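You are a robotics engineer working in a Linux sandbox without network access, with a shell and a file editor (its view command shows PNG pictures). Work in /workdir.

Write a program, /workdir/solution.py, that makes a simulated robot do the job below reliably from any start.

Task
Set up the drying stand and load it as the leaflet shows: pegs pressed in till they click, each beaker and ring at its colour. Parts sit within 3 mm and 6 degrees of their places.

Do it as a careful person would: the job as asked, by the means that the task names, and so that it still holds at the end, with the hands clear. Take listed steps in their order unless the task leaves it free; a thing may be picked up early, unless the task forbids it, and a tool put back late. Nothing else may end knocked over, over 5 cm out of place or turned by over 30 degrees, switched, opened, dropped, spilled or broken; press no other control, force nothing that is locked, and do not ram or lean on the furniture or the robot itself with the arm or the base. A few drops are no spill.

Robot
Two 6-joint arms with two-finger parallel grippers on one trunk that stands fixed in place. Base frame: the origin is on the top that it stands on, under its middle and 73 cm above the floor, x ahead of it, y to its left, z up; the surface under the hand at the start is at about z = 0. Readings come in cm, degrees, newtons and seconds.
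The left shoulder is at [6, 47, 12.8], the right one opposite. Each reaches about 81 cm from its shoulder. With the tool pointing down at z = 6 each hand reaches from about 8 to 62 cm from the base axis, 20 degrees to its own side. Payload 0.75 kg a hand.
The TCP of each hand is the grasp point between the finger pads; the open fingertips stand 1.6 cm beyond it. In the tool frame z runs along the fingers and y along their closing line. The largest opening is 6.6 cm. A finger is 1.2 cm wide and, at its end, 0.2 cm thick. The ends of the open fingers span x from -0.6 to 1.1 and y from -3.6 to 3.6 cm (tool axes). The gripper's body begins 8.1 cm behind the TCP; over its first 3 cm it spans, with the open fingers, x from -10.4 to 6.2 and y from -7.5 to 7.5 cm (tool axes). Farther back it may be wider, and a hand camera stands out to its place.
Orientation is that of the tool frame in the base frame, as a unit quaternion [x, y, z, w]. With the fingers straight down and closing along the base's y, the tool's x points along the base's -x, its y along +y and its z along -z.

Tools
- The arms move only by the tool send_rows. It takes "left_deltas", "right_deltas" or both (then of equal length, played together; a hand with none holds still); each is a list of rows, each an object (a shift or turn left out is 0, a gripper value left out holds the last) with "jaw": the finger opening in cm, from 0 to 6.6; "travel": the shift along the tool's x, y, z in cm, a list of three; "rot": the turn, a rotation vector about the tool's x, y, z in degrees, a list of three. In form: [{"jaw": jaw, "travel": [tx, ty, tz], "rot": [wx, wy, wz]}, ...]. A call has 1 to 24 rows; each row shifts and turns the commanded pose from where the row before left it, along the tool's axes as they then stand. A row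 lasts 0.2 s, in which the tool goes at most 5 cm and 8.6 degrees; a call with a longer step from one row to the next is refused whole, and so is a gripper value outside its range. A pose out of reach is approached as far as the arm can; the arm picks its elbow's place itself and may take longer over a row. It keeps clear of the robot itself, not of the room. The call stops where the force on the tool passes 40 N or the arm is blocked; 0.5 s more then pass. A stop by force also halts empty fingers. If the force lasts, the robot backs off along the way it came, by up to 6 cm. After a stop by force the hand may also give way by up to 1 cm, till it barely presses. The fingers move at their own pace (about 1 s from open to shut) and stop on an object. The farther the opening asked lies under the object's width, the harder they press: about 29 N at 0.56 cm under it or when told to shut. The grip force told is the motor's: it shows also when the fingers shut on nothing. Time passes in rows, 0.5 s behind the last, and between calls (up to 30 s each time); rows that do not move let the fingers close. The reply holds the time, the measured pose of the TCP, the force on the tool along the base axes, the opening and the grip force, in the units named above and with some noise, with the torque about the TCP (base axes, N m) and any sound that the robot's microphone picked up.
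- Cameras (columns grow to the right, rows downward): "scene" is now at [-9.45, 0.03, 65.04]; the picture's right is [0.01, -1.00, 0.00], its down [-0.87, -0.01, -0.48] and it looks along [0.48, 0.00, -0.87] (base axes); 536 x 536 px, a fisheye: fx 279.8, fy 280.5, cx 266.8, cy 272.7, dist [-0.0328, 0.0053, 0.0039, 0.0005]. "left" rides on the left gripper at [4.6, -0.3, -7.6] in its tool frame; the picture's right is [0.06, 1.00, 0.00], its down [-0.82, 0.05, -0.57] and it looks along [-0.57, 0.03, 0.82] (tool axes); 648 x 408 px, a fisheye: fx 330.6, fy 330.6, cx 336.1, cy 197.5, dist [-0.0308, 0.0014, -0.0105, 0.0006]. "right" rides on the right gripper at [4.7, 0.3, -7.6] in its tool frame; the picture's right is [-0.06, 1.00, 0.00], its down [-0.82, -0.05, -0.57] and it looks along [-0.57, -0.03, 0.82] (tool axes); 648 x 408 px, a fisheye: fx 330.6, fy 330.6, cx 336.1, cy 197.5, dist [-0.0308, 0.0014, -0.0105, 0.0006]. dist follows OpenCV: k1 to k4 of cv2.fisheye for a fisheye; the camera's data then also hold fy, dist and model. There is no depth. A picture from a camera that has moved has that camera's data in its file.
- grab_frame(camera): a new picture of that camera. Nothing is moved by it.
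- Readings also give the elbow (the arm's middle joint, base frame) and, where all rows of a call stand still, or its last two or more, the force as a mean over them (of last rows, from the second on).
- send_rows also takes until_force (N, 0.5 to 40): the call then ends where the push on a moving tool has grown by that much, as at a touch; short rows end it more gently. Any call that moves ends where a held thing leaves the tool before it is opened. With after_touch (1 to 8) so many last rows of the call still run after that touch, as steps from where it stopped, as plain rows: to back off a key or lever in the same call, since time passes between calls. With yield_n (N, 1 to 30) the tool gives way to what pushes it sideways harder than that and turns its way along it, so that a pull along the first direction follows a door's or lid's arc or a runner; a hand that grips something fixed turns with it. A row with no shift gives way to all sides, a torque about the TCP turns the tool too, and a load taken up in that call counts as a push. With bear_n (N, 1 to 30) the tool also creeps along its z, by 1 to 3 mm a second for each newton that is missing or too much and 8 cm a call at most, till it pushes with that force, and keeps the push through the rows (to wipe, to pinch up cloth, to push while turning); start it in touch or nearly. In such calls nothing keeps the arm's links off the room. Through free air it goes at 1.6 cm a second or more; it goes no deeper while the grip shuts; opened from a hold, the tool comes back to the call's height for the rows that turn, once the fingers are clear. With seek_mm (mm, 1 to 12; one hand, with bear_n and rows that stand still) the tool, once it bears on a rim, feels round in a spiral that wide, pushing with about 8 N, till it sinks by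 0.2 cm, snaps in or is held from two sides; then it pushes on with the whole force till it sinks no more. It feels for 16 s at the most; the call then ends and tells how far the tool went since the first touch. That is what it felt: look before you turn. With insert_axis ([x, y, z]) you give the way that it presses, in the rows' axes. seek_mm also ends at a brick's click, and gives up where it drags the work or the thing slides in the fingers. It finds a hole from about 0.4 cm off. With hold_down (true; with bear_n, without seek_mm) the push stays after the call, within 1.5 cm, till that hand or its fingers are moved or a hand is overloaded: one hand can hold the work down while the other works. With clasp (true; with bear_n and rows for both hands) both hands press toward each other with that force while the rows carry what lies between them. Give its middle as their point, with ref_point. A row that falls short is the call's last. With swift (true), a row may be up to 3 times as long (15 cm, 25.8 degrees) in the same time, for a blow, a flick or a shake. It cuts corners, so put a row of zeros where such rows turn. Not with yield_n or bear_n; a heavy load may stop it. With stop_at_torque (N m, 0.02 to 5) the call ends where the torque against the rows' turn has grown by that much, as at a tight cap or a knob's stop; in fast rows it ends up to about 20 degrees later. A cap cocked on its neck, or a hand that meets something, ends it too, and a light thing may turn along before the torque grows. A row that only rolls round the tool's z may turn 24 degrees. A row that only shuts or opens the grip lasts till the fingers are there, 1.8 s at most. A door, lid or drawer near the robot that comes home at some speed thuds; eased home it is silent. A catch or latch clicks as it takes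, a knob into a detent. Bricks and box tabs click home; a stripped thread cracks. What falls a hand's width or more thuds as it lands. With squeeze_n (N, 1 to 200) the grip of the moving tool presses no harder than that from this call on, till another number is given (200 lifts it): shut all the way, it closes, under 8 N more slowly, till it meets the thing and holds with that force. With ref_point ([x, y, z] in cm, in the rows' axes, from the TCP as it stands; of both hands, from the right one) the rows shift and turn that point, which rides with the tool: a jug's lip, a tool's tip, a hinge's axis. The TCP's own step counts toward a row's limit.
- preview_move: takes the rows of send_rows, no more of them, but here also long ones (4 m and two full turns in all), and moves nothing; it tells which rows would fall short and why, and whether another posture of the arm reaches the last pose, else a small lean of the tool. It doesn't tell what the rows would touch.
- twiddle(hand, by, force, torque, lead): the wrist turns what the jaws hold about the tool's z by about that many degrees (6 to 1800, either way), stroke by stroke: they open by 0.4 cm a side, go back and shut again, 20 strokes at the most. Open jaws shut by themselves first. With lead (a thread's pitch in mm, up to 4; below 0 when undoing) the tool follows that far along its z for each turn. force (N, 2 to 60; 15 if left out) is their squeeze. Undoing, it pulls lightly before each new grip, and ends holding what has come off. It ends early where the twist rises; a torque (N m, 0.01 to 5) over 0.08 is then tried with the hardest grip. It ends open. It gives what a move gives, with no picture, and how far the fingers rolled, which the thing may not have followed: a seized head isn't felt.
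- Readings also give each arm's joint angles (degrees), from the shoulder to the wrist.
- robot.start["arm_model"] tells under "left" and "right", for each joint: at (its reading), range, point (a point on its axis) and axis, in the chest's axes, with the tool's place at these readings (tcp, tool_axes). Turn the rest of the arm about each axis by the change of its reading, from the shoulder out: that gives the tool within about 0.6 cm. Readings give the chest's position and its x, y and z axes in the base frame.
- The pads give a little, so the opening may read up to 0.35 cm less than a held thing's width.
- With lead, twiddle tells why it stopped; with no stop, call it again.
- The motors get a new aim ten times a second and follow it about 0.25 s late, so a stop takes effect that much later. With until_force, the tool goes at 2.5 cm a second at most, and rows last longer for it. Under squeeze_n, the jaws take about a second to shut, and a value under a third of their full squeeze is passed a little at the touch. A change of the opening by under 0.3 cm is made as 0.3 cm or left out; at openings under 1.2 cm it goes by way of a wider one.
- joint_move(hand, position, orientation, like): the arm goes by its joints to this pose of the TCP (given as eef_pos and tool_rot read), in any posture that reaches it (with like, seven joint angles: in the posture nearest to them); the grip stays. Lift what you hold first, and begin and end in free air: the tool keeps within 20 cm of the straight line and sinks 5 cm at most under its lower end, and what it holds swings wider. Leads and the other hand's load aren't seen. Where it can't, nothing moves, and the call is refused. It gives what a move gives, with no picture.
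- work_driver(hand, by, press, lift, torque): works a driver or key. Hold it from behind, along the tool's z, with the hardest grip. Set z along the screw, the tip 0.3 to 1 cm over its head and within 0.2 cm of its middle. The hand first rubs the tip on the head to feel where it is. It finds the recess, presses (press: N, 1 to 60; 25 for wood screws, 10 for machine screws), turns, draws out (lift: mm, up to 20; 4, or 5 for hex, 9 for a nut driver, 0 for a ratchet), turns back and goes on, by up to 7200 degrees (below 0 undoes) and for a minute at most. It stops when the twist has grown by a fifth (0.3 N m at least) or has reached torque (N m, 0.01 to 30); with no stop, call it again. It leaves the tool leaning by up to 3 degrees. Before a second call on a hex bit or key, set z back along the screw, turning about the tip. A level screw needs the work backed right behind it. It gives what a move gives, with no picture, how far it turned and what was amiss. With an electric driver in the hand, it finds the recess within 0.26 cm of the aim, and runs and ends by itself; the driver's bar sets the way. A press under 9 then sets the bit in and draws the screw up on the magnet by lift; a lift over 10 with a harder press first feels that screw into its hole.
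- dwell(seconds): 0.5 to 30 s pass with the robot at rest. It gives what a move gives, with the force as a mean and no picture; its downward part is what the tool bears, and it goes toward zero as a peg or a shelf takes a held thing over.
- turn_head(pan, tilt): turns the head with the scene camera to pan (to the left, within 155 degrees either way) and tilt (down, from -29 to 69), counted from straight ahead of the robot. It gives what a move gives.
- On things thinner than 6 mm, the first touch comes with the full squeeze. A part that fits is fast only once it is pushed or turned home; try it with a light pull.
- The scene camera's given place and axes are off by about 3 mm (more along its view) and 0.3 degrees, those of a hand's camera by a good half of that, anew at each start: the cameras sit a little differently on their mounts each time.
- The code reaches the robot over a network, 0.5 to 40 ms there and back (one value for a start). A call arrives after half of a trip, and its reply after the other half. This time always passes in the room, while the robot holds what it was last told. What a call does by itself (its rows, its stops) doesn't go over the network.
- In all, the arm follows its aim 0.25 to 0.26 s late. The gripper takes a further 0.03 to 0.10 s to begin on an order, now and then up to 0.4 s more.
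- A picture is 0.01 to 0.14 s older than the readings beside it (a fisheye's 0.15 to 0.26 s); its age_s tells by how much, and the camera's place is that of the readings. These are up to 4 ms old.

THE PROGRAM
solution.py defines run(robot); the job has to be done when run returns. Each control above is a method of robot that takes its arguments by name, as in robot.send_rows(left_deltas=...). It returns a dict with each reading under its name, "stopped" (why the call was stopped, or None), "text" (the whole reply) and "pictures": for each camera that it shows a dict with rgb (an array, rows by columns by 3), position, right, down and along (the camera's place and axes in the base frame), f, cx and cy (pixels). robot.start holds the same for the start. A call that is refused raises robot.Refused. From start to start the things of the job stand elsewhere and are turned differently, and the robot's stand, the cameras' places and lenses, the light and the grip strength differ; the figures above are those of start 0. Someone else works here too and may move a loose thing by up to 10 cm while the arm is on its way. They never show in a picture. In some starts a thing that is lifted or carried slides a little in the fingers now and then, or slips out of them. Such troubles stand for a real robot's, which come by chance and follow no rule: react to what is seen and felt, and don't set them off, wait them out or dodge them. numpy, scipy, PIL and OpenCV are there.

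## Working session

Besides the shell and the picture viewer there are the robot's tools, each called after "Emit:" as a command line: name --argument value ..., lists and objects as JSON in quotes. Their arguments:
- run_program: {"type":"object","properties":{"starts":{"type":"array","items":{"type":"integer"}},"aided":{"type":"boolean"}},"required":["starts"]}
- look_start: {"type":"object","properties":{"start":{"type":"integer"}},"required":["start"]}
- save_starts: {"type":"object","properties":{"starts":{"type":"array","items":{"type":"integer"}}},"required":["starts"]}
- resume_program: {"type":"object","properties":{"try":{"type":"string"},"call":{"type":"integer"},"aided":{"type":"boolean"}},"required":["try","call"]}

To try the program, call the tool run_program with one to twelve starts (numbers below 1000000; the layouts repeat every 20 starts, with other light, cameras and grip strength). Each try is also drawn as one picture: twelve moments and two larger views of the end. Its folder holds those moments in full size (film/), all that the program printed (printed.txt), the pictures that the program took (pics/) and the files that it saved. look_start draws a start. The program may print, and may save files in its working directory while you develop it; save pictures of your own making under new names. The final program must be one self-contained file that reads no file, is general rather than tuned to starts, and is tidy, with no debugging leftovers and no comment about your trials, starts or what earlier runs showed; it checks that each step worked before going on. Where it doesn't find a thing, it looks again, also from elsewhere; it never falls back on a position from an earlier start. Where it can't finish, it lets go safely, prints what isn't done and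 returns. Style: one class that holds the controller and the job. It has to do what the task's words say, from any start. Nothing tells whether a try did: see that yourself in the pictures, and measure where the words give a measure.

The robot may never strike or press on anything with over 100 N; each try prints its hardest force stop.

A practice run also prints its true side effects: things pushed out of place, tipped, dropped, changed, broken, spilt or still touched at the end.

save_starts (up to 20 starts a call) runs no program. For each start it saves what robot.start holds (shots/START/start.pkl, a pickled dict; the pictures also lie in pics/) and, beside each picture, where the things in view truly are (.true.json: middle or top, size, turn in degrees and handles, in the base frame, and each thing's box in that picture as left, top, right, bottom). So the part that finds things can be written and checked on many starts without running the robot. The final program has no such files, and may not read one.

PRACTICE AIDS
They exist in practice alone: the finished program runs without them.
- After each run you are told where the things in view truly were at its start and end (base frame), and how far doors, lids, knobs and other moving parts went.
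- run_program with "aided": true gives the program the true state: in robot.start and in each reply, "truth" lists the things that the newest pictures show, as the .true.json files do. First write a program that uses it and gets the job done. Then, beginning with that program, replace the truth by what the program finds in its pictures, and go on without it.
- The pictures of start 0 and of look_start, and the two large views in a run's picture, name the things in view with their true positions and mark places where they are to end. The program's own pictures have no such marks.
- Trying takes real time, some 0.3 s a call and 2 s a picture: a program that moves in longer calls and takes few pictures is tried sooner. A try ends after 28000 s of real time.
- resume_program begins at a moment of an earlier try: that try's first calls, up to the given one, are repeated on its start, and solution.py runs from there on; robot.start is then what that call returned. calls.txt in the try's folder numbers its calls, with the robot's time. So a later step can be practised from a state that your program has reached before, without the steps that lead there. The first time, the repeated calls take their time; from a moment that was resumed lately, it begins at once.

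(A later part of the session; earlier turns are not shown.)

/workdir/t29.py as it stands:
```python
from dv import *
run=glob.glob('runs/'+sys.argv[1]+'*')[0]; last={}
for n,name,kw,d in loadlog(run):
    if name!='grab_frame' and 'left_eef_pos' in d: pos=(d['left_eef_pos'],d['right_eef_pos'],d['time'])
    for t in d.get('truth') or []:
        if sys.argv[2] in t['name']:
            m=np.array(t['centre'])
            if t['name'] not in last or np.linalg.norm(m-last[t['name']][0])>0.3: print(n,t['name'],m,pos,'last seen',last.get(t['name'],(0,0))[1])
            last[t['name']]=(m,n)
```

Emit:
run_program --starts '[70,71,72,73,74,75,76,77,78,79,82,83]' --aided true

```text
start 70: the program ran to its end; ended at 788 s after 635 calls; force stops 0; side effects: none; picture: runs/022_start70/film.png
truly, at the start (base frame, cm): stone drying stand base middle [38.0, 0.5, 2.7], turned 85.0 degrees; pink beaker middle [37.1, 22.5, 4.6], turned -93.0 degrees; pink beaker ring middle [29.1, 30.6, 1.5], turned -93.0 degrees; yellow beaker middle [38.0, 37.7, 4.6], turned -93.0 degrees; yellow beaker ring middle [28.7, 23.4, 1.5], turned -93.0 degrees; blue beaker middle [37.5, 30.1, 4.6], turned -93.0 degrees; blue beaker ring middle [29.6, 37.8, 1.5], turned -93.0 degrees; small green brush middle [27.0, -28.5, 6.8], turned -90.0 degrees; long drying peg middle [40.0, -22.0, 4.8], turned -90.0 degrees; short drying peg middle [34.0, -22.0, 3.6], turned -90.0 degrees; long drying peg middle [40.0, -28.5, 4.8], turned -90.0 degrees; short drying peg middle [34.0, -28.5, 3.6], turned -90.0 degrees; long drying peg middle [40.0, -35.0, 4.8], turned -90.0 degrees; short drying peg middle [34.0, -35.0, 3.6], turned -90.0 degrees; teal peg tray middle [34.0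, -28.5, 1.7], turned -90.0 degrees; white beaker tray middle [33.3, 30.3, 0.7], turned -93.0 degrees
truly, at the end (base frame, cm): stone drying stand base middle [38.0, 0.5, 2.7], turned 85.0 degrees; pink beaker middle [34.0, -9.4, 5.9], turned 101.0 degrees; pink beaker ring middle [40.9, -10.0, 2.8], turned -115.0 degrees; yellow beaker middle [34.6, -1.9, 5.9], turned -118.0 degrees; yellow beaker ring middle [41.6, -2.4, 2.8], turned -18.0 degrees; blue beaker middle [35.3, 5.8, 5.9], turned -119.0 degrees; blue beaker ring middle [42.2, 5.2, 2.8], turned -140.0 degrees; small green brush middle [39.0, 11.7, 8.1], turned 106.0 degrees; short drying peg middle [42.2, 5.2, 3.7], turned 152.0 degrees; short drying peg middle [40.9, -10.0, 3.7], turned -87.0 degrees; short drying peg middle [41.6, -2.4, 3.7], turned -43.0 degrees; white beaker tray middle [33.3, 30.3, 0.7], turned -93.0 degrees; teal peg tray middle [33.4, -28.8, 1.7], turned -90.0 degrees; yellow t-shirt middle [38.3, 53.5, 1.1], its own corners (two of the hem, then the upper outer ends) [[49.3, 56.3, 1.3], [49.2, 48.7, 0.8], [41.3, 46.9, 0.9], [41.3, 59.8, 1.1]], the middle of its top edge [49.5, 54.0, 0.9], 28% lying open
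Setback: the long peg did not go into its place
Setback: the pink ring was not where it had been
The drying stand is set up and loaded.
The try took 1137 s, cpu 87 s

start 71: the program ran to its end; ended at 595 s after 532 calls; force stops 0; side effects: none; picture: runs/022_start71/film.png
truly, at the start (base frame, cm): stone drying stand base middle [31.7, -3.3, 2.7], turned -171.0 degrees; pink beaker middle [37.3, 19.0, 4.6], turned -96.0 degrees; pink beaker ring middle [29.7, 27.4, 1.5], turned -96.0 degrees; yellow beaker middle [38.9, 34.1, 4.6], turned -96.0 degrees; yellow beaker ring middle [29.0, 20.3, 1.5], turned -96.0 degrees; blue beaker middle [38.1, 26.6, 4.6], turned -96.0 degrees; blue beaker ring middle [30.5, 34.6, 1.5], turned -96.0 degrees; small green brush middle [25.3, -29.1, 6.8], turned -85.0 degrees; long drying peg middle [37.7, -21.5, 4.8], turned -85.0 degrees; short drying peg middle [31.7, -22.0, 3.6], turned -85.0 degrees; long drying peg middle [38.2, -28.0, 4.8], turned -85.0 degrees; short drying peg middle [32.2, -28.5, 3.6], turned -85.0 degrees; long drying peg middle [38.8, -34.5, 4.8], turned -85.0 degrees; short drying peg middle [32.8, -35.0, 3.6], turned -85.0 degrees; white beaker tray middle [33.9, 27.0, 0.7], turned -96.0 degrees; teal peg tray middle [32.2, -28.5, 1.7], turned -85.0 degrees
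truly, at the end (base frame, cm): stone drying stand base middle [31.7, -3.3, 2.7], turned -171.0 degrees; pink beaker middle [42.3, -4.8, 5.9], turned -46.0 degrees; pink beaker ring middle [41.2, 2.0, 2.8], turned -127.0 degrees; yellow beaker middle [34.7, -6.1, 5.9], turned -177.0 degrees; yellow beaker ring middle [33.6, 0.8, 2.8], turned -88.0 degrees; blue beaker middle [27.3, -7.3, 5.9], turned -107.0 degrees; blue beaker ring middle [26.1, -0.4, 2.8], turned -106.0 degrees; small green brush middle [20.5, -5.2, 8.1], turned -40.0 degrees; short drying peg middle [33.6, 0.8, 3.7], turned -75.0 degrees; short drying peg middle [26.1, -0.4, 3.7], turned -62.0 degrees; short drying peg middle [41.1, 2.1, 3.7], turned -16.0 degrees; teal peg tray middle [31.5, -29.1, 1.7], turned -85.0 degrees; white beaker tray middle [33.9, 27.0, 0.7], turned -96.0 degrees; yellow t-shirt middle [38.3, 53.5, 1.1], its own corners (two of the hem, then the upper outer ends) [[49.3, 56.3, 1.3], [49.2, 48.7, 0.8], [41.3, 46.9, 0.9], [41.3, 59.8, 1.1]], the middle of its top edge [49.5, 54.0, 0.9], 28% lying open
Setback: the short peg did not go into its place
The drying stand is set up and loaded.
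The try took 920 s, cpu 39 s

start 72: the program ran to its end; ended at 592 s after 530 calls; force stops 0; side effects: none; picture: runs/022_start72/film.png
truly, at the start (base frame, cm): stone drying stand base middle [27.6, 0.9, 2.7], turned -159.0 degrees; pink beaker middle [37.5, 20.6, 4.6], turned -90.0 degrees; pink beaker ring middle [29.1, 28.2, 1.5], turned -90.0 degrees; yellow beaker middle [37.6, 35.8, 4.6], turned -90.0 degrees; yellow beaker ring middle [29.1, 21.0, 1.5], turned -90.0 degrees; blue beaker middle [37.5, 28.2, 4.6], turned -90.0 degrees; blue beaker ring middle [29.2, 35.4, 1.5], turned -90.0 degrees; small green brush middle [26.2, -26.9, 6.8], turned -90.0 degrees; long drying peg middle [39.3, -20.4, 4.8], turned -90.0 degrees; short drying peg middle [33.3, -20.4, 3.6], turned -90.0 degrees; long drying peg middle [39.2, -26.9, 4.8], turned -90.0 degrees; short drying peg middle [33.2, -26.9, 3.6], turned -90.0 degrees; long drying peg middle [39.2, -33.4, 4.8], turned -90.0 degrees; short drying peg middle [33.2, -33.4, 3.6], turned -90.0 degrees; teal peg tray middle [33.2, -26.9, 1.7], turned -90.0 degrees; white beaker tray middle [33.3, 28.2, 0.7], turned -90.0 degrees
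truly, at the end (base frame, cm): stone drying stand base middle [27.6, 0.9, 2.7], turned -159.0 degrees; pink beaker middle [38.4, 1.3, 5.9], turned -89.0 degrees; pink beaker ring middle [35.9, 8.0, 2.8], turned -79.0 degrees; yellow beaker middle [31.2, -1.2, 5.9], turned -108.0 degrees; yellow beaker ring middle [28.7, 5.4, 2.8], turned -70.0 degrees; blue beaker middle [24.0, -3.9, 5.9], turned -119.0 degrees; blue beaker ring middle [21.6, 2.8, 2.8], turned -89.0 degrees; small green brush middle [17.0, -3.1, 8.1], turned 71.0 degrees; short drying peg middle [28.7, 5.3, 3.7], turned -44.0 degrees; short drying peg middle [21.6, 2.7, 3.7], turned -63.0 degrees; short drying peg middle [35.9, 8.0, 3.7], turned -95.0 degrees; white beaker tray middle [33.3, 28.2, 0.7], turned -90.0 degrees; teal peg tray middle [32.7, -27.3, 1.7], turned -90.0 degrees; yellow t-shirt middle [38.3, 53.5, 1.1], its own corners (two of the hem, then the upper outer ends) [[49.3, 56.3, 1.3], [49.2, 48.7, 0.8], [41.3, 46.9, 0.9], [41.3, 59.8, 1.1]], the middle of its top edge [49.5, 54.0, 0.9], 28% lying open
The drying stand is set up and loaded.
The try took 876 s, cpu 41 s

start 73: the program ran to its end; ended at 569 s after 512 calls; force stops 0; side effects: none; picture: runs/022_start73/film.png
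truly, at the start (base frame, cm): stone drying stand base middle [28.8, -2.6, 2.7], turned -161.0 degrees; pink beaker middle [38.3, 20.6, 4.6], turned -86.0 degrees; pink beaker ring middle [29.4, 27.5, 1.5], turned -86.0 degrees; yellow beaker middle [37.2, 35.7, 4.6], turned -86.0 degrees; yellow beaker ring middle [29.9, 20.4, 1.5], turned -86.0 degrees; blue beaker middle [37.8, 28.2, 4.6], turned -86.0 degrees; blue beaker ring middle [28.9, 34.7, 1.5], turned -86.0 degrees; small green brush middle [27.0, -28.5, 6.8], turned -90.0 degrees; long drying peg middle [40.0, -22.0, 4.8], turned -90.0 degrees; short drying peg middle [34.0, -22.0, 3.6], turned -90.0 degrees; long drying peg middle [40.0, -28.5, 4.8], turned -90.0 degrees; short drying peg middle [34.0, -28.5, 3.6], turned -90.0 degrees; long drying peg middle [40.0, -35.0, 4.8], turned -90.0 degrees; short drying peg middle [34.0, -35.0, 3.6], turned -90.0 degrees; teal peg tray middle [34.0, -28.5, 1.7], turned -90.0 degrees; white beaker tray middle [33.6, 27.9, 0.7], turned -86.0 degrees
truly, at the end (base frame, cm): stone drying stand base middle [28.8, -2.6, 2.7], turned -161.0 degrees; pink beaker middle [39.6, -2.4, 5.9], turned -67.0 degrees; pink beaker ring middle [37.3, 4.3, 2.8], turned -86.0 degrees; yellow beaker middle [32.4, -4.8, 5.9], turned -167.0 degrees; yellow beaker ring middle [30.0, 1.8, 2.8], turned -79.0 degrees; blue beaker middle [25.1, -7.3, 5.9], turned -106.0 degrees; blue beaker ring middle [22.9, -0.6, 2.8], turned -117.0 degrees; small green brush middle [18.1, -6.2, 8.1], turned 55.0 degrees; short drying peg middle [37.3, 4.3, 3.7], turned -96.0 degrees; short drying peg middle [22.9, -0.7, 3.7], turned -63.0 degrees; short drying peg middle [30.0, 1.8, 3.7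], turned -35.0 degrees; white beaker tray middle [33.6, 27.9, 0.7], turned -86.0 degrees; teal peg tray middle [33.6, -28.7, 1.7], turned -90.0 degrees; yellow t-shirt middle [38.3, 53.5, 1.1], its own corners (two of the hem, then the upper outer ends) [[49.3, 56.3, 1.3], [49.2, 48.7, 0.8], [41.3, 46.9, 0.9], [41.3, 59.8, 1.1]], the middle of its top edge [49.5, 54.0, 0.9], 28% lying open
Setback: the short peg did not go into its place
The drying stand is set up and loaded.
The try took 864 s, cpu 38 s

start 74: the program ran to its end; ended at 662 s after 566 calls; force stops 0; side effects: none; picture: runs/022_start74/film.png
truly, at the start (base frame, cm): stone drying stand base middle [26.1, 2.3, 2.7], turned 30.0 degrees; pink beaker middle [37.2, 21.9, 4.6], turned -90.0 degrees; pink beaker ring middle [28.8, 29.5, 1.5], turned -90.0 degrees; yellow beaker middle [37.2, 37.1, 4.6], turned -90.0 degrees; yellow beaker ring middle [28.8, 22.3, 1.5], turned -90.0 degrees; blue beaker middle [37.2, 29.5, 4.6], turned -90.0 degrees; blue beaker ring middle [28.8, 36.7, 1.5], turned -90.0 degrees; small green brush middle [26.1, -28.4, 6.8], turned -93.0 degrees; long drying peg middle [39.4, -22.6, 4.8], turned -93.0 degrees; short drying peg middle [33.4, -22.3, 3.6], turned -93.0 degrees; long drying peg middle [39.0, -29.1, 4.8], turned -93.0 degrees; short drying peg middle [33.1, -28.7, 3.6], turned -93.0 degrees; long drying peg middle [38.7, -35.6, 4.8], turned -93.0 degrees; short drying peg middle [32.7, -35.2, 3.6], turned -93.0 degrees; teal peg tray middle [33.1, -28.7, 1.7], turned -93.0 degrees; white beaker tray middle [33.0, 29.5, 0.7], turned -90.0 degrees
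truly, at the end (base frame, cm): stone drying stand base middle [26.1, 2.3, 2.7], turned 30.0 degrees; pink beaker middle [15.7, 0.0, 5.9], turned -123.0 degrees; pink beaker ring middle [19.2, -6.2, 2.8], turned -130.0 degrees; yellow beaker middle [22.3, 3.9, 5.9], turned -161.0 degrees; yellow beaker ring middle [25.8, -2.3, 2.8], turned -50.0 degrees; blue beaker middle [28.9, 7.6, 5.9], turned -161.0 degrees; blue beaker ring middle [32.4, 1.3, 2.8], turned 48.0 degrees; small green brush middle [36.0, 7.9, 8.1], turned 95.0 degrees; short drying peg middle [32.3, 1.5, 3.7], turned -79.0 degrees; short drying peg middle [25.7, -2.3, 3.7], turned -61.0 degrees; short drying peg middle [19.1, -6.0, 3.7], turned -31.0 degrees; white beaker tray middle [33.0, 29.5, 0.7], turned -90.0 degrees; teal peg tray middle [32.6, -29.2, 1.7], turned -93.0 degrees; yellow t-shirt middle [38.3, 53.5, 1.1], its own corners (two of the hem, then the upper outer ends) [[49.3, 56.3, 1.3], [49.2, 48.7, 0.8], [41.3, 46.9, 0.9], [41.3, 59.8, 1.1]], the middle of its top edge [49.5, 54.0, 0.9], 28% lying open
The drying stand is set up and loaded.
The try took 1027 s, cpu 43 s

start 75: the program ran to its end; ended at 638 s after 602 calls; force stops 0; side effects: none; picture: runs/022_start75/film.png
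truly, at the start (base frame, cm): stone drying stand base middle [33.0, -0.4, 2.7], turned -156.0 degrees; pink beaker middle [39.0, 20.5, 4.6], turned -86.0 degrees; pink beaker ring middle [30.1, 27.5, 1.5], turned -86.0 degrees; yellow beaker middle [38.0, 35.7, 4.6], turned -86.0 degrees; yellow beaker ring middle [30.6, 20.3, 1.5], turned -86.0 degrees; blue beaker middle [38.5, 28.1, 4.6], turned -86.0 degrees; blue beaker ring middle [29.6, 34.7, 1.5], turned -86.0 degrees; small green brush middle [25.9, -27.2, 6.8], turned -90.0 degrees; long drying peg middle [38.9, -20.8, 4.8], turned -90.0 degrees; short drying peg middle [32.9, -20.8, 3.6], turned -90.0 degrees; long drying peg middle [38.9, -27.3, 4.8], turned -90.0 degrees; short drying peg middle [32.9, -27.3, 3.6], turned -90.0 degrees; long drying peg middle [38.8, -33.8, 4.8], turned -90.0 degrees; short drying peg middle [32.8, -33.8, 3.6], turned -90.0 degrees; teal peg tray middle [32.9, -27.3, 1.7], turned -90.0 degrees; white beaker tray middle [34.3, 27.8, 0.7], turned -86.0 degrees
truly, at the end (base frame, cm): stone drying stand base middle [33.0, -0.4, 2.7], turned -156.0 degrees; pink beaker middle [43.6, 0.8, 5.9], turned -132.0 degrees; pink beaker ring middle [40.8, 7.2, 2.8], turned -70.0 degrees; yellow beaker middle [36.5, -2.2, 5.9], turned -163.0 degrees; yellow beaker ring middle [33.7, 4.1, 2.8], turned -101.0 degrees; blue beaker middle [29.6, -5.3, 5.9], turned -104.0 degrees; blue beaker ring middle [26.7, 1.0, 2.8], turned -120.0 degrees; small green brush middle [22.6, -5.0, 8.1], turned 65.0 degrees; short drying peg middle [40.7, 7.3, 3.7], turned 59.0 degrees; short drying peg middle [26.8, 1.0, 3.7], turned -69.0 degrees; short drying peg middle [33.8, 4.1, 3.7],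 turned -16.0 degrees; teal peg tray middle [32.3, -27.8, 1.7], turned -90.0 degrees; white beaker tray middle [34.3, 27.8, 0.7], turned -86.0 degrees; yellow t-shirt middle [38.3, 53.5, 1.1], its own corners (two of the hem, then the upper outer ends) [[49.3, 56.3, 1.3], [49.2, 48.7, 0.8], [41.3, 46.9, 0.9], [41.3, 59.8, 1.1]], the middle of its top edge [49.5, 54.0, 0.9], 28% lying open
Setback: the short peg did not go into its place
The drying stand is set up and loaded.
The try took 989 s, cpu 36 s

start 76: the program ran to its end; ended at 637 s after 544 calls; force stops 0; side effects: none; picture: runs/022_start76/film.png
truly, at the start (base frame, cm): stone drying stand base middle [30.8, -3.4, 2.7], turned -6.0 degrees; pink beaker middle [38.8, 20.6, 4.6], turned -85.0 degrees; pink beaker ring middle [29.8, 27.5, 1.5], turned -85.0 degrees; yellow beaker middle [37.6, 35.8, 4.6], turned -85.0 degrees; yellow beaker ring middle [30.4, 20.3, 1.5], turned -85.0 degrees; blue beaker middle [38.2, 28.2, 4.6], turned -85.0 degrees; blue beaker ring middle [29.2, 34.7, 1.5], turned -85.0 degrees; small green brush middle [26.3, -26.6, 6.8], turned -86.0 degrees; long drying peg middle [38.7, -19.1, 4.8], turned -86.0 degrees; short drying peg middle [32.8, -19.6, 3.6], turned -86.0 degrees; long drying peg middle [39.2, -25.6, 4.8], turned -86.0 degrees; short drying peg middle [33.3, -26.1, 3.6], turned -86.0 degrees; long drying peg middle [39.7, -32.1, 4.8], turned -86.0 degrees; short drying peg middle [33.8, -32.6, 3.6], turned -86.0 degrees; white beaker tray middle [34.0, 27.9, 0.7], turned -85.0 degrees; teal peg tray middle [33.3, -26.1, 1.7], turned -86.0 degrees
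truly, at the end (base frame, cm): stone drying stand base middle [30.8, -3.4, 2.7], turned -6.0 degrees; pink beaker middle [21.0, 0.9, 5.9], turned -122.0 degrees; pink beaker ring middle [20.2, -6.0, 2.8], turned -163.0 degrees; yellow beaker middle [28.6, -0.1, 5.9], turned -107.0 degrees; yellow beaker ring middle [27.8, -6.9, 2.8], turned -113.0 degrees; blue beaker middle [36.1, -0.7, 5.9], turned -91.0 degrees; blue beaker ring middle [35.3, -7.6, 2.8], turned -151.0 degrees; small green brush middle [42.1, -4.6, 8.1], turned 55.0 degrees; short drying peg middle [20.2, -6.0, 3.7], turned -68.0 degrees; short drying peg middle [35.3, -7.8, 3.7], turned -79.0 degrees; short drying peg middle [27.8, -6.9, 3.7], turned -47.0 degrees; white beaker tray middle [34.0, 27.9, 0.7], turned -85.0 degrees; teal peg tray middle [32.4, -26.8, 1.7], turned -85.0 degrees; yellow t-shirt middle [38.3, 53.5, 1.1], its own corners (two of the hem, then the upper outer ends) [[49.3, 56.3, 1.3], [49.2, 48.7, 0.8], [41.3, 46.9, 0.9], [41.3, 59.8, 1.1]], the middle of its top edge [49.5, 54.0, 0.9], 28% lying open
Setback: the blue beaker was not where it had been
The drying stand is set up and loaded.
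The try took 966 s, cpu 51 s

start 77: the program ran to its end; ended at 583 s after 528 calls; force stops 0; side effects: none; picture: runs/022_start77/film.png
truly, at the start (base frame, cm): stone drying stand base middle [29.3, 3.2, 2.7], turned -27.0 degrees; pink beaker middle [37.2, 21.9, 4.6], turned -90.0 degrees; pink beaker ring middle [28.8, 29.5, 1.5], turned -90.0 degrees; yellow beaker middle [37.2, 37.1, 4.6], turned -90.0 degrees; yellow beaker ring middle [28.8, 22.3, 1.5], turned -90.0 degrees; blue beaker middle [37.2, 29.5, 4.6], turned -90.0 degrees; blue beaker ring middle [28.8, 36.7, 1.5], turned -90.0 degrees; small green brush middle [26.9, -26.9, 6.8], turned -89.0 degrees; long drying peg middle [39.8, -20.2, 4.8], turned -89.0 degrees; short drying peg middle [33.8, -20.3, 3.6], turned -89.0 degrees; long drying peg middle [39.9, -26.7, 4.8], turned -89.0 degrees; short drying peg middle [33.9, -26.8, 3.6], turned -89.0 degrees; long drying peg middle [40.0, -33.2, 4.8], turned -89.0 degrees; short drying peg middle [34.0, -33.3, 3.6], turned -89.0 degrees; white beaker tray middle [33.0, 29.5, 0.7], turned -90.0 degrees; drying stand leaflet middle [60.1, 10.9, 13.3], turned -83.0 degrees
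truly, at the end (base frame, cm): stone drying stand base middle [29.3, 3.2, 2.7], turned -27.0 degrees; pink beaker middle [21.6, 10.5, 5.9], turned -107.0 degrees; pink beaker ring middle [18.4, 4.3, 2.8], turned -26.0 degrees; yellow beaker middle [28.4, 7.2, 5.9], turned -137.0 degrees; yellow beaker ring middle [25.3, 1.0, 2.8], turned -5.0 degrees; blue beaker middle [35.1, 3.9, 5.9], turned -99.0 degrees; blue beaker ring middle [31.9, -2.5, 2.8], turned -27.0 degrees; small green brush middle [39.3, -1.9, 8.1], turned 143.0 degrees; short drying peg middle [18.4, 4.3, 3.7], turned -52.0 degrees; short drying peg middle [32.0, -2.5, 3.7], turned -68.0 degrees; short drying peg middle [25.2, 0.9, 3.7], turned -30.0 degrees; white beaker tray middle [33.0, 29.5, 0.7], turned -90.0 degrees; teal peg tray middle [33.3, -27.1, 1.7], turned -89.0 degrees; yellow t-shirt middle [38.3, 53.5, 1.1], its own corners (two of the hem, then the upper outer ends) [[49.3, 56.3, 1.3], [49.2, 48.7, 0.8], [41.3, 46.9, 0.9], [41.3, 59.8, 1.1]], the middle of its top edge [49.5, 54.0, 0.9], 28% lying open
The drying stand is set up and loaded.
The try took 899 s, cpu 36 s

start 78: the program ran to its end; ended at 601 s after 535 calls; force stops 0; side effects: none; picture: runs/022_start78/film.png
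truly, at the start (base frame, cm): stone drying stand base middle [27.7, 0.0, 2.7], turned -30.0 degrees; pink beaker middle [37.5, 19.7, 4.6], turned -90.0 degrees; pink beaker ring middle [29.1, 27.2, 1.5], turned -90.0 degrees; yellow beaker middle [37.4, 34.9, 4.6], turned -90.0 degrees; yellow beaker ring middle [29.1, 20.0, 1.5], turned -90.0 degrees; blue beaker middle [37.5, 27.3, 4.6], turned -90.0 degrees; blue beaker ring middle [29.0, 34.4, 1.5], turned -90.0 degrees; small green brush middle [25.4, -26.9, 6.8], turned -98.0 degrees; long drying peg middle [39.2, -22.4, 4.8], turned -98.0 degrees; short drying peg middle [33.3, -21.5, 3.6], turned -98.0 degrees; long drying peg middle [38.3, -28.8, 4.8], turned -98.0 degrees; short drying peg middle [32.4, -27.9, 3.6], turned -98.0 degrees; long drying peg middle [37.4, -35.2, 4.8], turned -98.0 degrees; short drying peg middle [31.4, -34.4, 3.6], turned -98.0 degrees; white beaker tray middle [33.3, 27.2, 0.7], turned -90.0 degrees; drying stand leaflet middle [60.1, -5.8, 13.3], turned -99.0 degrees
truly, at the end (base frame, cm): stone drying stand base middle [27.7, 0.0, 2.7], turned -30.0 degrees; pink beaker middle [20.5, 7.9, 5.9], turned -118.0 degrees; pink beaker ring middle [17.0, 1.8, 2.8], turned -27.0 degrees; yellow beaker middle [27.0, 4.0, 5.9], turned -139.0 degrees; yellow beaker ring middle [23.5, -2.0, 2.8], turned -8.0 degrees; blue beaker middle [33.6, 0.3, 5.9], turned -107.0 degrees; blue beaker ring middle [30.2, -5.7, 2.8], turned -29.0 degrees; small green brush middle [37.6, -5.5, 8.1], turned 51.0 degrees; short drying peg middle [17.0, 1.7, 3.7], turned -66.0 degrees; short drying peg middle [30.2, -5.8, 3.7], turned -74.0 degrees; short drying peg middle [23.6, -2.0, 3.7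], turned -43.0 degrees; teal peg tray middle [31.6, -28.4, 1.7], turned -98.0 degrees; white beaker tray middle [33.3, 27.2, 0.7], turned -90.0 degrees; yellow t-shirt middle [38.3, 53.5, 1.1], its own corners (two of the hem, then the upper outer ends) [[49.3, 56.3, 1.3], [49.2, 48.7, 0.8], [41.3, 46.9, 0.9], [41.3, 59.8, 1.1]], the middle of its top edge [49.5, 54.0, 0.9], 28% lying open
The drying stand is set up and loaded.
The try took 929 s, cpu 38 s

start 79: the program ran to its end; ended at 649 s after 555 calls; force stops 0; side effects: none; picture: runs/022_start79/film.png
truly, at the start (base frame, cm): stone drying stand base middle [33.8, -1.1, 2.7], turned 24.0 degrees; pink beaker middle [38.4, 20.7, 4.6], turned -94.0 degrees; pink beaker ring middle [30.5, 28.8, 1.5], turned -94.0 degrees; yellow beaker middle [39.3, 35.9, 4.6], turned -94.0 degrees; yellow beaker ring middle [30.1, 21.6, 1.5], turned -94.0 degrees; blue beaker middle [38.9, 28.3, 4.6], turned -94.0 degrees; blue beaker ring middle [30.9, 36.0, 1.5], turned -94.0 degrees; small green brush middle [27.0, -28.5, 6.8], turned -90.0 degrees; long drying peg middle [40.0, -22.0, 4.8], turned -90.0 degrees; short drying peg middle [34.0, -22.0, 3.6], turned -90.0 degrees; long drying peg middle [40.0, -28.5, 4.8], turned -90.0 degrees; short drying peg middle [34.0, -28.5, 3.6], turned -90.0 degrees; long drying peg middle [40.0, -35.0, 4.8], turned -90.0 degrees; short drying peg middle [34.0, -35.0, 3.6], turned -90.0 degrees; white beaker tray middle [34.7, 28.6, 0.7], turned -94.0 degrees; teal peg tray middle [34.0, -28.5, 1.7], turned -90.0 degrees
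truly, at the end (base frame, cm): stone drying stand base middle [30.1, 3.0, 2.7], turned 23.0 degrees; pink beaker middle [19.5, 2.0, 5.9], turned -120.0 degrees; pink beaker ring middle [22.3, -4.5, 2.8], turned -131.0 degrees; yellow beaker middle [26.5, 4.8, 5.9], turned -90.0 degrees; yellow beaker ring middle [29.3, -1.7, 2.8], turned -70.0 degrees; blue beaker middle [33.5, 7.9, 5.9], turned -161.0 degrees; blue beaker ring middle [36.2, 1.6, 2.8], turned -102.0 degrees; small green brush middle [40.5, 7.5, 8.1], turned 32.0 degrees; short drying peg middle [36.2, 1.5, 3.7], turned -53.0 degrees; short drying peg middle [22.3, -4.5, 3.7], turned -59.0 degrees; short drying peg middle [29.2, -1.5, 3.7], turned -39.0 degrees; teal peg tray middle [33.1, -28.9, 1.7], turned -90.0 degrees; white beaker tray middle [34.7, 28.6, 0.7], turned -94.0 degrees; yellow t-shirt middle [38.3, 53.5, 1.1], its own corners (two of the hem, then the upper outer ends) [[49.3, 56.3, 1.3], [49.2, 48.7, 0.8], [41.3, 46.9, 0.9], [41.3, 59.8, 1.1]], the middle of its top edge [49.5, 54.0, 0.9], 28% lying open
Setback: stopped in row 7 (left hand): the held thing left the tool; the commanded pose is now the measured one
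Setback: the stand could not be made out
Setback: something is in the way of the right hand
The drying stand is set up and loaded.
The try took 980 s, cpu 53 s

start 82: the program ran to its end; ended at 708 s after 610 calls; force stops 0; side effects: none; picture: runs/022_start82/film.png
truly, at the start (base frame, cm): stone drying stand base middle [35.6, 0.2, 2.7], turned 85.0 degrees; pink beaker middle [37.2, 21.9, 4.6], turned -90.0 degrees; pink beaker ring middle [28.8, 29.5, 1.5], turned -90.0 degrees; yellow beaker middle [37.2, 37.1, 4.6], turned -90.0 degrees; yellow beaker ring middle [28.8, 22.3, 1.5], turned -90.0 degrees; blue beaker middle [37.2, 29.5, 4.6], turned -90.0 degrees; blue beaker ring middle [28.8, 36.7, 1.5], turned -90.0 degrees; small green brush middle [24.6, -27.2, 6.8], turned -92.0 degrees; long drying peg middle [37.8, -21.2, 4.8], turned -92.0 degrees; short drying peg middle [31.8, -21.0, 3.6], turned -92.0 degrees; long drying peg middle [37.6, -27.7, 4.8], turned -92.0 degrees; short drying peg middle [31.6, -27.5, 3.6], turned -92.0 degrees; long drying peg middle [37.3, -34.2, 4.8], turned -92.0 degrees; short drying peg middle [31.3, -34.0, 3.6], turned -92.0 degrees; white beaker tray middle [33.0, 29.5, 0.7], turned -90.0 degrees; teal peg tray middle [31.6, -27.5, 1.7], turned -92.0 degrees
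truly, at the end (base frame, cm): stone drying stand base middle [35.6, 0.1, 2.7], turned 85.0 degrees; pink beaker middle [31.6, -9.9, 5.9], turned -84.0 degrees; pink beaker ring middle [38.4, -10.3, 2.8], turned -72.0 degrees; yellow beaker middle [32.2, -2.2, 5.9], turned -125.0 degrees; yellow beaker ring middle [39.0, -2.7, 2.8], turned -56.0 degrees; blue beaker middle [32.7, 5.4, 5.9], turned -115.0 degrees; blue beaker ring middle [39.9, 4.9, 2.8], turned 164.0 degrees; small green brush middle [36.6, 11.4, 8.1], turned 48.0 degrees; short drying peg middle [39.1, -2.8, 3.7], turned -83.0 degrees; short drying peg middle [38.4, -10.4, 3.7], turned -86.0 degrees; short drying peg middle [39.8, 4.8, 3.7], turned -72.0 degrees; teal peg tray middle [30.5, -28.4, 1.7], turned -92.0 degrees; white beaker tray middle [33.0, 29.5, 0.7], turned -90.0 degrees; yellow t-shirt middle [38.3, 53.5, 1.1], its own corners (two of the hem, then the upper outer ends) [[49.3, 56.3, 1.3], [49.2, 48.7, 0.8], [41.3, 46.9, 0.9], [41.3, 59.8, 1.1]], the middle of its top edge [49.5, 54.0, 0.9], 28% lying open
The drying stand is set up and loaded.
The try took 1082 s, cpu 64 s

start 83: the program ran to its end; ended at 576 s after 492 calls; force stops 0; side effects: none; picture: runs/022_start83/film.png
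truly, at the start (base frame, cm): stone drying stand base middle [28.9, 2.8, 2.7], turned 164.0 degrees; pink beaker middle [37.2, 22.5, 4.6], turned -94.0 degrees; pink beaker ring middle [29.3, 30.6, 1.5], turned -94.0 degrees; yellow beaker middle [38.1, 37.7, 4.6], turned -94.0 degrees; yellow beaker ring middle [28.8, 23.5, 1.5], turned -94.0 degrees; blue beaker middle [37.7, 30.1, 4.6], turned -94.0 degrees; blue beaker ring middle [29.7, 37.8, 1.5], turned -94.0 degrees; small green brush middle [26.4, -28.3, 6.8], turned -81.0 degrees; long drying peg middle [38.3, -19.9, 4.8], turned -81.0 degrees; short drying peg middle [32.3, -20.8, 3.6], turned -81.0 degrees; long drying peg middle [39.2, -26.4, 4.8], turned -81.0 degrees; short drying peg middle [33.3, -27.3, 3.6], turned -81.0 degrees; long drying peg middle [40.2, -32.8, 4.8], turned -81.0 degrees; short drying peg middle [34.3, -33.7, 3.6], turned -81.0 degrees; white beaker tray middle [33.5, 30.4, 0.7], turned -94.0 degrees; teal peg tray middle [33.3, -27.3, 1.7], turned -81.0 degrees
truly, at the end (base frame, cm): stone drying stand base middle [28.9, 2.8, 2.7], turned 164.0 degrees; pink beaker middle [37.9, -3.1, 5.9], turned -90.0 degrees; pink beaker ring middle [39.9, 3.6, 2.8], turned -115.0 degrees; yellow beaker middle [30.6, -0.9, 5.9], turned -142.0 degrees; yellow beaker ring middle [32.5, 5.9, 2.8], turned -100.0 degrees; blue beaker middle [23.3, 1.1, 5.9], turned -110.0 degrees; blue beaker ring middle [25.2, 7.9, 2.8], turned -132.0 degrees; small green brush middle [18.1, 6.0, 8.1], turned 165.0 degrees; short drying peg middle [25.2, 7.9, 3.7], turned -90.0 degrees; short drying peg middle [39.8, 3.7, 3.7], turned 158.0 degrees; short drying peg middle [32.5, 5.8, 3.7], turned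 -26.0 degrees; white beaker tray middle [33.5, 30.4, 0.7], turned -94.0 degrees; teal peg tray middle [33.0, -27.4, 1.7], turned -81.0 degrees; yellow t-shirt middle [38.3, 53.5, 1.1], its own corners (two of the hem, then the upper outer ends) [[49.3, 56.3, 1.3], [49.2, 48.7, 0.8], [41.3, 46.9, 0.9], [41.3, 59.8, 1.1]], the middle of its top edge [49.5, 54.0, 0.9], 28% lying open
The drying stand is set up and loaded.
The try took 885 s, cpu 37 s
```

```bash
cd /workdir && python3 score.py 022 2>&1 | tail -60
```

```text
022_start70 13 beakers [0.5 1.  0.5] rings [0.4 0.2 0.4] []
022_start71 13 beakers [0.5 0.7 0.3] rings [0.9 0.4 0.4] []
022_start72 13 beakers [1.7 0.3 0.7] rings [0.4 0.7 1.3] []
022_start73 13 beakers [1.2 0.6 0.6] rings [0.7 0.5 0.8] []
022_start74 13 beakers [0.9 0.8 0.3] rings [2.1 0.8 1.9] [('pink beaker ring', '-0.2 -2.1', [2.0, 3.6], 0)]
022_start75 13 beakers [0.9 1.5 1.4] rings [1.3 0.8 1.4] []
022_start76 13 beakers [0.7 1.9 0.8] rings [0.3 0.4 1.4] []
022_start77 13 beakers [1.  0.3 1.4] rings [0.6 1.  1.3] []
022_start78 13 beakers [1.2 0.7 0.4] rings [0.9 0.8 0.8] []
022_start79 13 beakers [0.8 1.2 0.4] rings [0.5 1.9 1.2] []
022_start82 13 beakers [1.8 0.5 1.2] rings [1.  1.7 1.8] []
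022_start83 13 beakers [0.8 0.4 0.4] rings [1.5 1.1 0.4] []
```

```bash
cd /workdir && cat build.sh strip.py && wc -l src/*.py && python3 t29.py 022_start79 base | tail -30
```

```text
#!/bin/bash
# build.sh final | build.sh dev [experiment file]
cd /workdir
if [ "$1" = final ]; then cat src/[a-y]_*.py src/zz_run.py | python3 strip.py > solution.py; else cat src/[a-y]_*.py src/z_dev.py ${2:-exp_full.py} > solution.py; fi
python3 -m py_compile solution.py && wc -l solution.py
import sys,re
s=''.join(l for l in sys.stdin if not l.rstrip().endswith('# dbg'))
s=re.sub(r'\n\n\n+(    [^ ])',r'\n\n\1',s); s=re.sub(r'\n\n\n\n+','\n\n\n',s)
sys.stdout.write(s)
  618 src/a_head.py
  785 src/b_ctl.py
   76 src/z_dev.py
    4 src/zz_run.py
 1483 total
0 stone drying stand base [33.8 -1.1  2.7] ([36.62, 19.87, 21.76], [33.12, -12.05, 23.76], 0.0) last seen 0
8 stone drying stand base [30.1  3.   2.7] ([26.94, -3.37, 12.8], [24.11, -36.27, 27.05], 18.2) last seen 7
```

```bash
cd /workdir && head -c 5000 runs/022_start79/dbg.txt; echo ....; cat runs/022_start79/printed.txt | head -30; head -20 runs/022_start79/calls.txt | cut -c1-200
```

```text
[2 scene]
   stand 0.98 138 (array([33.25, -0.69, -0.  ]), np.float64(23.929689870783154))
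   peg tray 0.78 40 (array([ 33.6 , -28.14,  -0.  ]), np.float64(-89.98048984133922))
   pink beaker 0.96 22 (array([37.87, 20.94,  0.7 ]), np.float64(0.12783228942452715))
   yellow beaker 0.82 18 (array([38.77, 35.86,  0.7 ]), np.float64(0.10766142628077764))
   blue beaker 1.00 22 (array([38.17, 28.3 ,  0.7 ]), np.float64(-0.023395225535795202))
   pink ring 0.88 21 (array([30.15, 28.91,  0.7 ]), np.float64(0.02121263567654619))
   yellow ring 0.88 22 (array([29.73, 21.91,  0.7 ]), np.float64(0.00824379923267146))
   blue ring 0.80 20 (array([30.64, 36.15,  0.7 ]), np.float64(-0.003939538130301654))
[5 left]
left calib 0.87 202 [ 5.05 -7.41 -1.24 -0.34 -0.23  2.35]
[7 left]
left calib 0.76 208 [ 0.48 -2.24  1.45 -0.15  0.11 -0.02]
[9 left]
left calib 0.74 155 [-14.66  51.48   0.39  -0.25  -0.05  -0.66]
[11 scene]
   stand again 0.14 19 [-13.9    2.35  -0.01  -0.     0.     2.41]
[13 scene]
   stand 0.97 149 (array([29.79,  3.44, -0.  ]), np.float64(23.200718947591067))
   peg tray 0.75 38 (array([ 33.79, -28.1 ,  -0.  ]), np.float64(-90.43016652575969))
   pink beaker 1.00 23 (array([38.01, 21.04,  0.7 ]), np.float64(0.15131797586529505))
   yellow beaker 0.82 18 (array([38.57, 35.42,  0.7 ]), np.float64(0.13874236362479694))
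   blue beaker 1.00 18 (array([38.4 , 28.59,  0.7 ]), np.float64(-0.013633459968238034))
   pink ring 0.83 20 (array([30.15, 29.04,  0.7 ]), np.float64(0.033177082675558224))
   yellow ring 0.91 21 (array([29.81, 21.96,  0.7 ]), np.float64(0.05175184349252609))
   blue ring 0.83 20 (array([30.66, 36.27,  0.7 ]), np.float64(-0.010278406219455574))
[15 left]
left calib 0.91 209 [ 4.02 -6.63 -1.37 -0.53 -0.17  2.25]
[17 left]
left calib 0.84 227 [ 0.53 -1.9   1.45 -0.43  0.13 -0.09]
[19 left]
left calib 0.81 200 [ 1.15 -0.75  1.45 -0.1  -0.03  0.37]
[21 left]
left calib 0.91 216 [-0.83  0.08  0.06  0.31  0.28 -0.21]
[23 left]
left calib 0.94 217 [-0.86  0.03 -0.34  0.11 -0.13  0.13]
[25 left]
left calib 0.94 221 [ 0.14  0.12  0.56  0.07 -0.15  0.08]
[27 left]
left calib 0.86 206 [-0.02 -0.62  0.66  0.05 -0.28 -0.18]
[29 left]
left calib 0.90 276 [ 0.25  0.03 -0.11 -0.4   0.05  0.16]
[0.85 1.33 0.76 1.29 0.74 1.14 1.33 1.58] [-0.07  0.17 -0.12  0.23  0.11 -0.66  0.    0.06  0.02  0.07 -0.3   0.    0.72  0.16 -0.84 -1.05  0.18  0.09 -0.33  0.63  0.31  0.06 -0.73  0.  ]
[31 scene]
   stand again 0.99 151 [ 0.01 -0.06 -0.03  0.    0.01  0.01]
[33 right]
right calib 0.80 195 [ -1.15 -10.6    0.25  -0.86   0.54  -0.25]
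[35 right]
right calib 0.87 232 [ 1.88 -0.19 -0.19  0.14  0.29  0.21]
[37 right]
right calib 0.86 209 [ 1.1  -0.8   0.67 -0.12 -0.01 -0.07]
[39 right]
right calib 0.91 211 [ 0.82 -1.33  0.51  0.17  0.43  0.04]
[41 right]
right calib 0.75 173 [-0.27 -0.16 -0.1   0.08  0.02  0.04]
[43 right]
right calib 0.90 195 [ 0.04  0.45 -0.05  0.12 -0.08 -0.04]
[45 right]
right calib 0.91 247 [-0.09 -0.31 -0.49 -0.54  0.08 -0.15]
[47 right]
right calib 0.82 217 [-0.28 -0.02  0.18  0.09 -0.04  0.07]
[1.35 1.14 0.89 0.89 0.61 0.72 1.42 0.81] [ 0.04  0.03 -0.04 -0.12 -0.08 -0.01  0.   -0.1  -0.47 -0.23  0.07 -0.    0.47 -0.1   1.41 -0.48 -0.06 -0.09 -0.76  0.5  -0.41  0.37  0.46  0.  ]
[49 scene]
   stand again 0.98 150 [-0.01  0.03 -0.03  0.    0.01  0.05]
[51 right]
   sight peg tray 0.94 85 [ 0.17 -1.79 -2.2  -0.07 -0.02  0.32]
   sight long peg 1.00 62 [ 0.13 -0.44  1.75 -0.08 -0.24  0.  ]
   sight long peg 1.00 61 [-0.07 -0.58  1.73 -0.09 -0.19 -0.  ]
   sight long peg 1.00 61 [-0.46 -0.62  1.53 -0.14  0.21 -0.  ]
   sight short peg 1.00 47 [-0.24 -0.26  1.05  0.02 -0.39  0.  ]
   sight short peg 1.00 38 [-0.37 -0.23  0.85 -0.01  0.11 -0.  ]
   (state 51 )
PICK long peg right 0 0.0
[53 right]
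   sight long peg 1.00 101 [ 0.1  -0.62  0.61 -0.02  0.27  0.  ]
   glide [-0.12 -0.81  3.06] [0.8, 0.1, 3.4]
   creep 6.9 [-0.14 -0.77 -0.  ] [0.8, 0.1, 3.4] 0.0
   creep 4.5 [ 0.26 -0.89 -0.  ] [2.1, 1.3, 3.9] 0.0
   creep 3.0 [-0.15 -1.3  -0.  ] [1.3, 1.8, 4.4] 2.6
   creep 1.6 [ 0.25 -1.   -0.  ] [2.1, 1.8, 3.6] 0.0
   creep 0.1 [ 0.05 -0.91 -0.  ] [2.6, 1.0, 5.1] 1.9
   gripped 1.05 33.3
   (state 59 )
   glide [1.05 1.39 4.91] [0.2, 0.2, -7.0]
[61 right]
   hold long peg 1.00 86 [-0.66 -0.2  -0.6   0.36 -0.72 -0.  ] 1.05
[63 right]
   hold long peg 0.98 82 [-0.22 -0.   -0.16 -0.12  0.02  0.  ] 1.05
   sight stand 0.90 176 [-0.03 -0.55  0.03 -0.04  0.06  0.04]
   glide [-1.93 -0.67  1.37] [1.5, 6.0, 3.7]
   creep 5.1 [-2.13 -0.77  0.  ] [1.5, 6.0, 3.7] 0.0
   creep 3.8 [ 0.01 -0.25  0.  ] [2.7, 7.3, 2.6] 0.0
   creep 1.5 [-0.24 -0.76  0.  ] [1.7, 5.4, 3.0] 0.0
   creep 1.0 [-0.37 -1.16  0.  ] [2.2, 4.1, 3.2] 0.0
   creep -0.9 [-0.25 -0.34  0.  ] [1.2, 5.3, 4.2] 0.9
[69 right]
   hold long peg 0.99 84 [ 0.18 -0.17 -0.08 -0.06  0.   -0.  ] 1.05
   sight stand 0.87 170 [-0.35 -0.54 -0.66  0.01  0.07  0.  ]
   creep 10.1 [-0.34 -0.72  0.  ] [1.2, 5.3, 4.2] 0.0
   creep 7.7 [ 0.08 -0.32  0.  ] [1.3, 5.4, 3.1] 0....
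Setback: stopped in row 7 (left hand): the held thing left the tool; the commanded pose is now the measured one
Setback: the stand could not be made out
Setback: something is in the way of the right hand
The drying stand is set up and loaded.
The try took 980 s, cpu 53 s
1 1.3 s turn_head
2 1.3 s grab_frame
3 9.5 s send_rows
4 12.5 s send_rows
5 12.6 s grab_frame
6 15.5 s send_rows
7 15.5 s grab_frame
8 18.2 s send_rows
9 18.2 s grab_frame
10 22.2 s send_rows
11 22.2 s grab_frame
12 23.2 s turn_head
13 23.2 s grab_frame
14 31.1 s send_rows
15 31.1 s grab_frame
16 33.9 s send_rows
17 33.9 s grab_frame
18 37.0 s send_rows
19 37.0 s grab_frame
20 40.5 s send_rows
```

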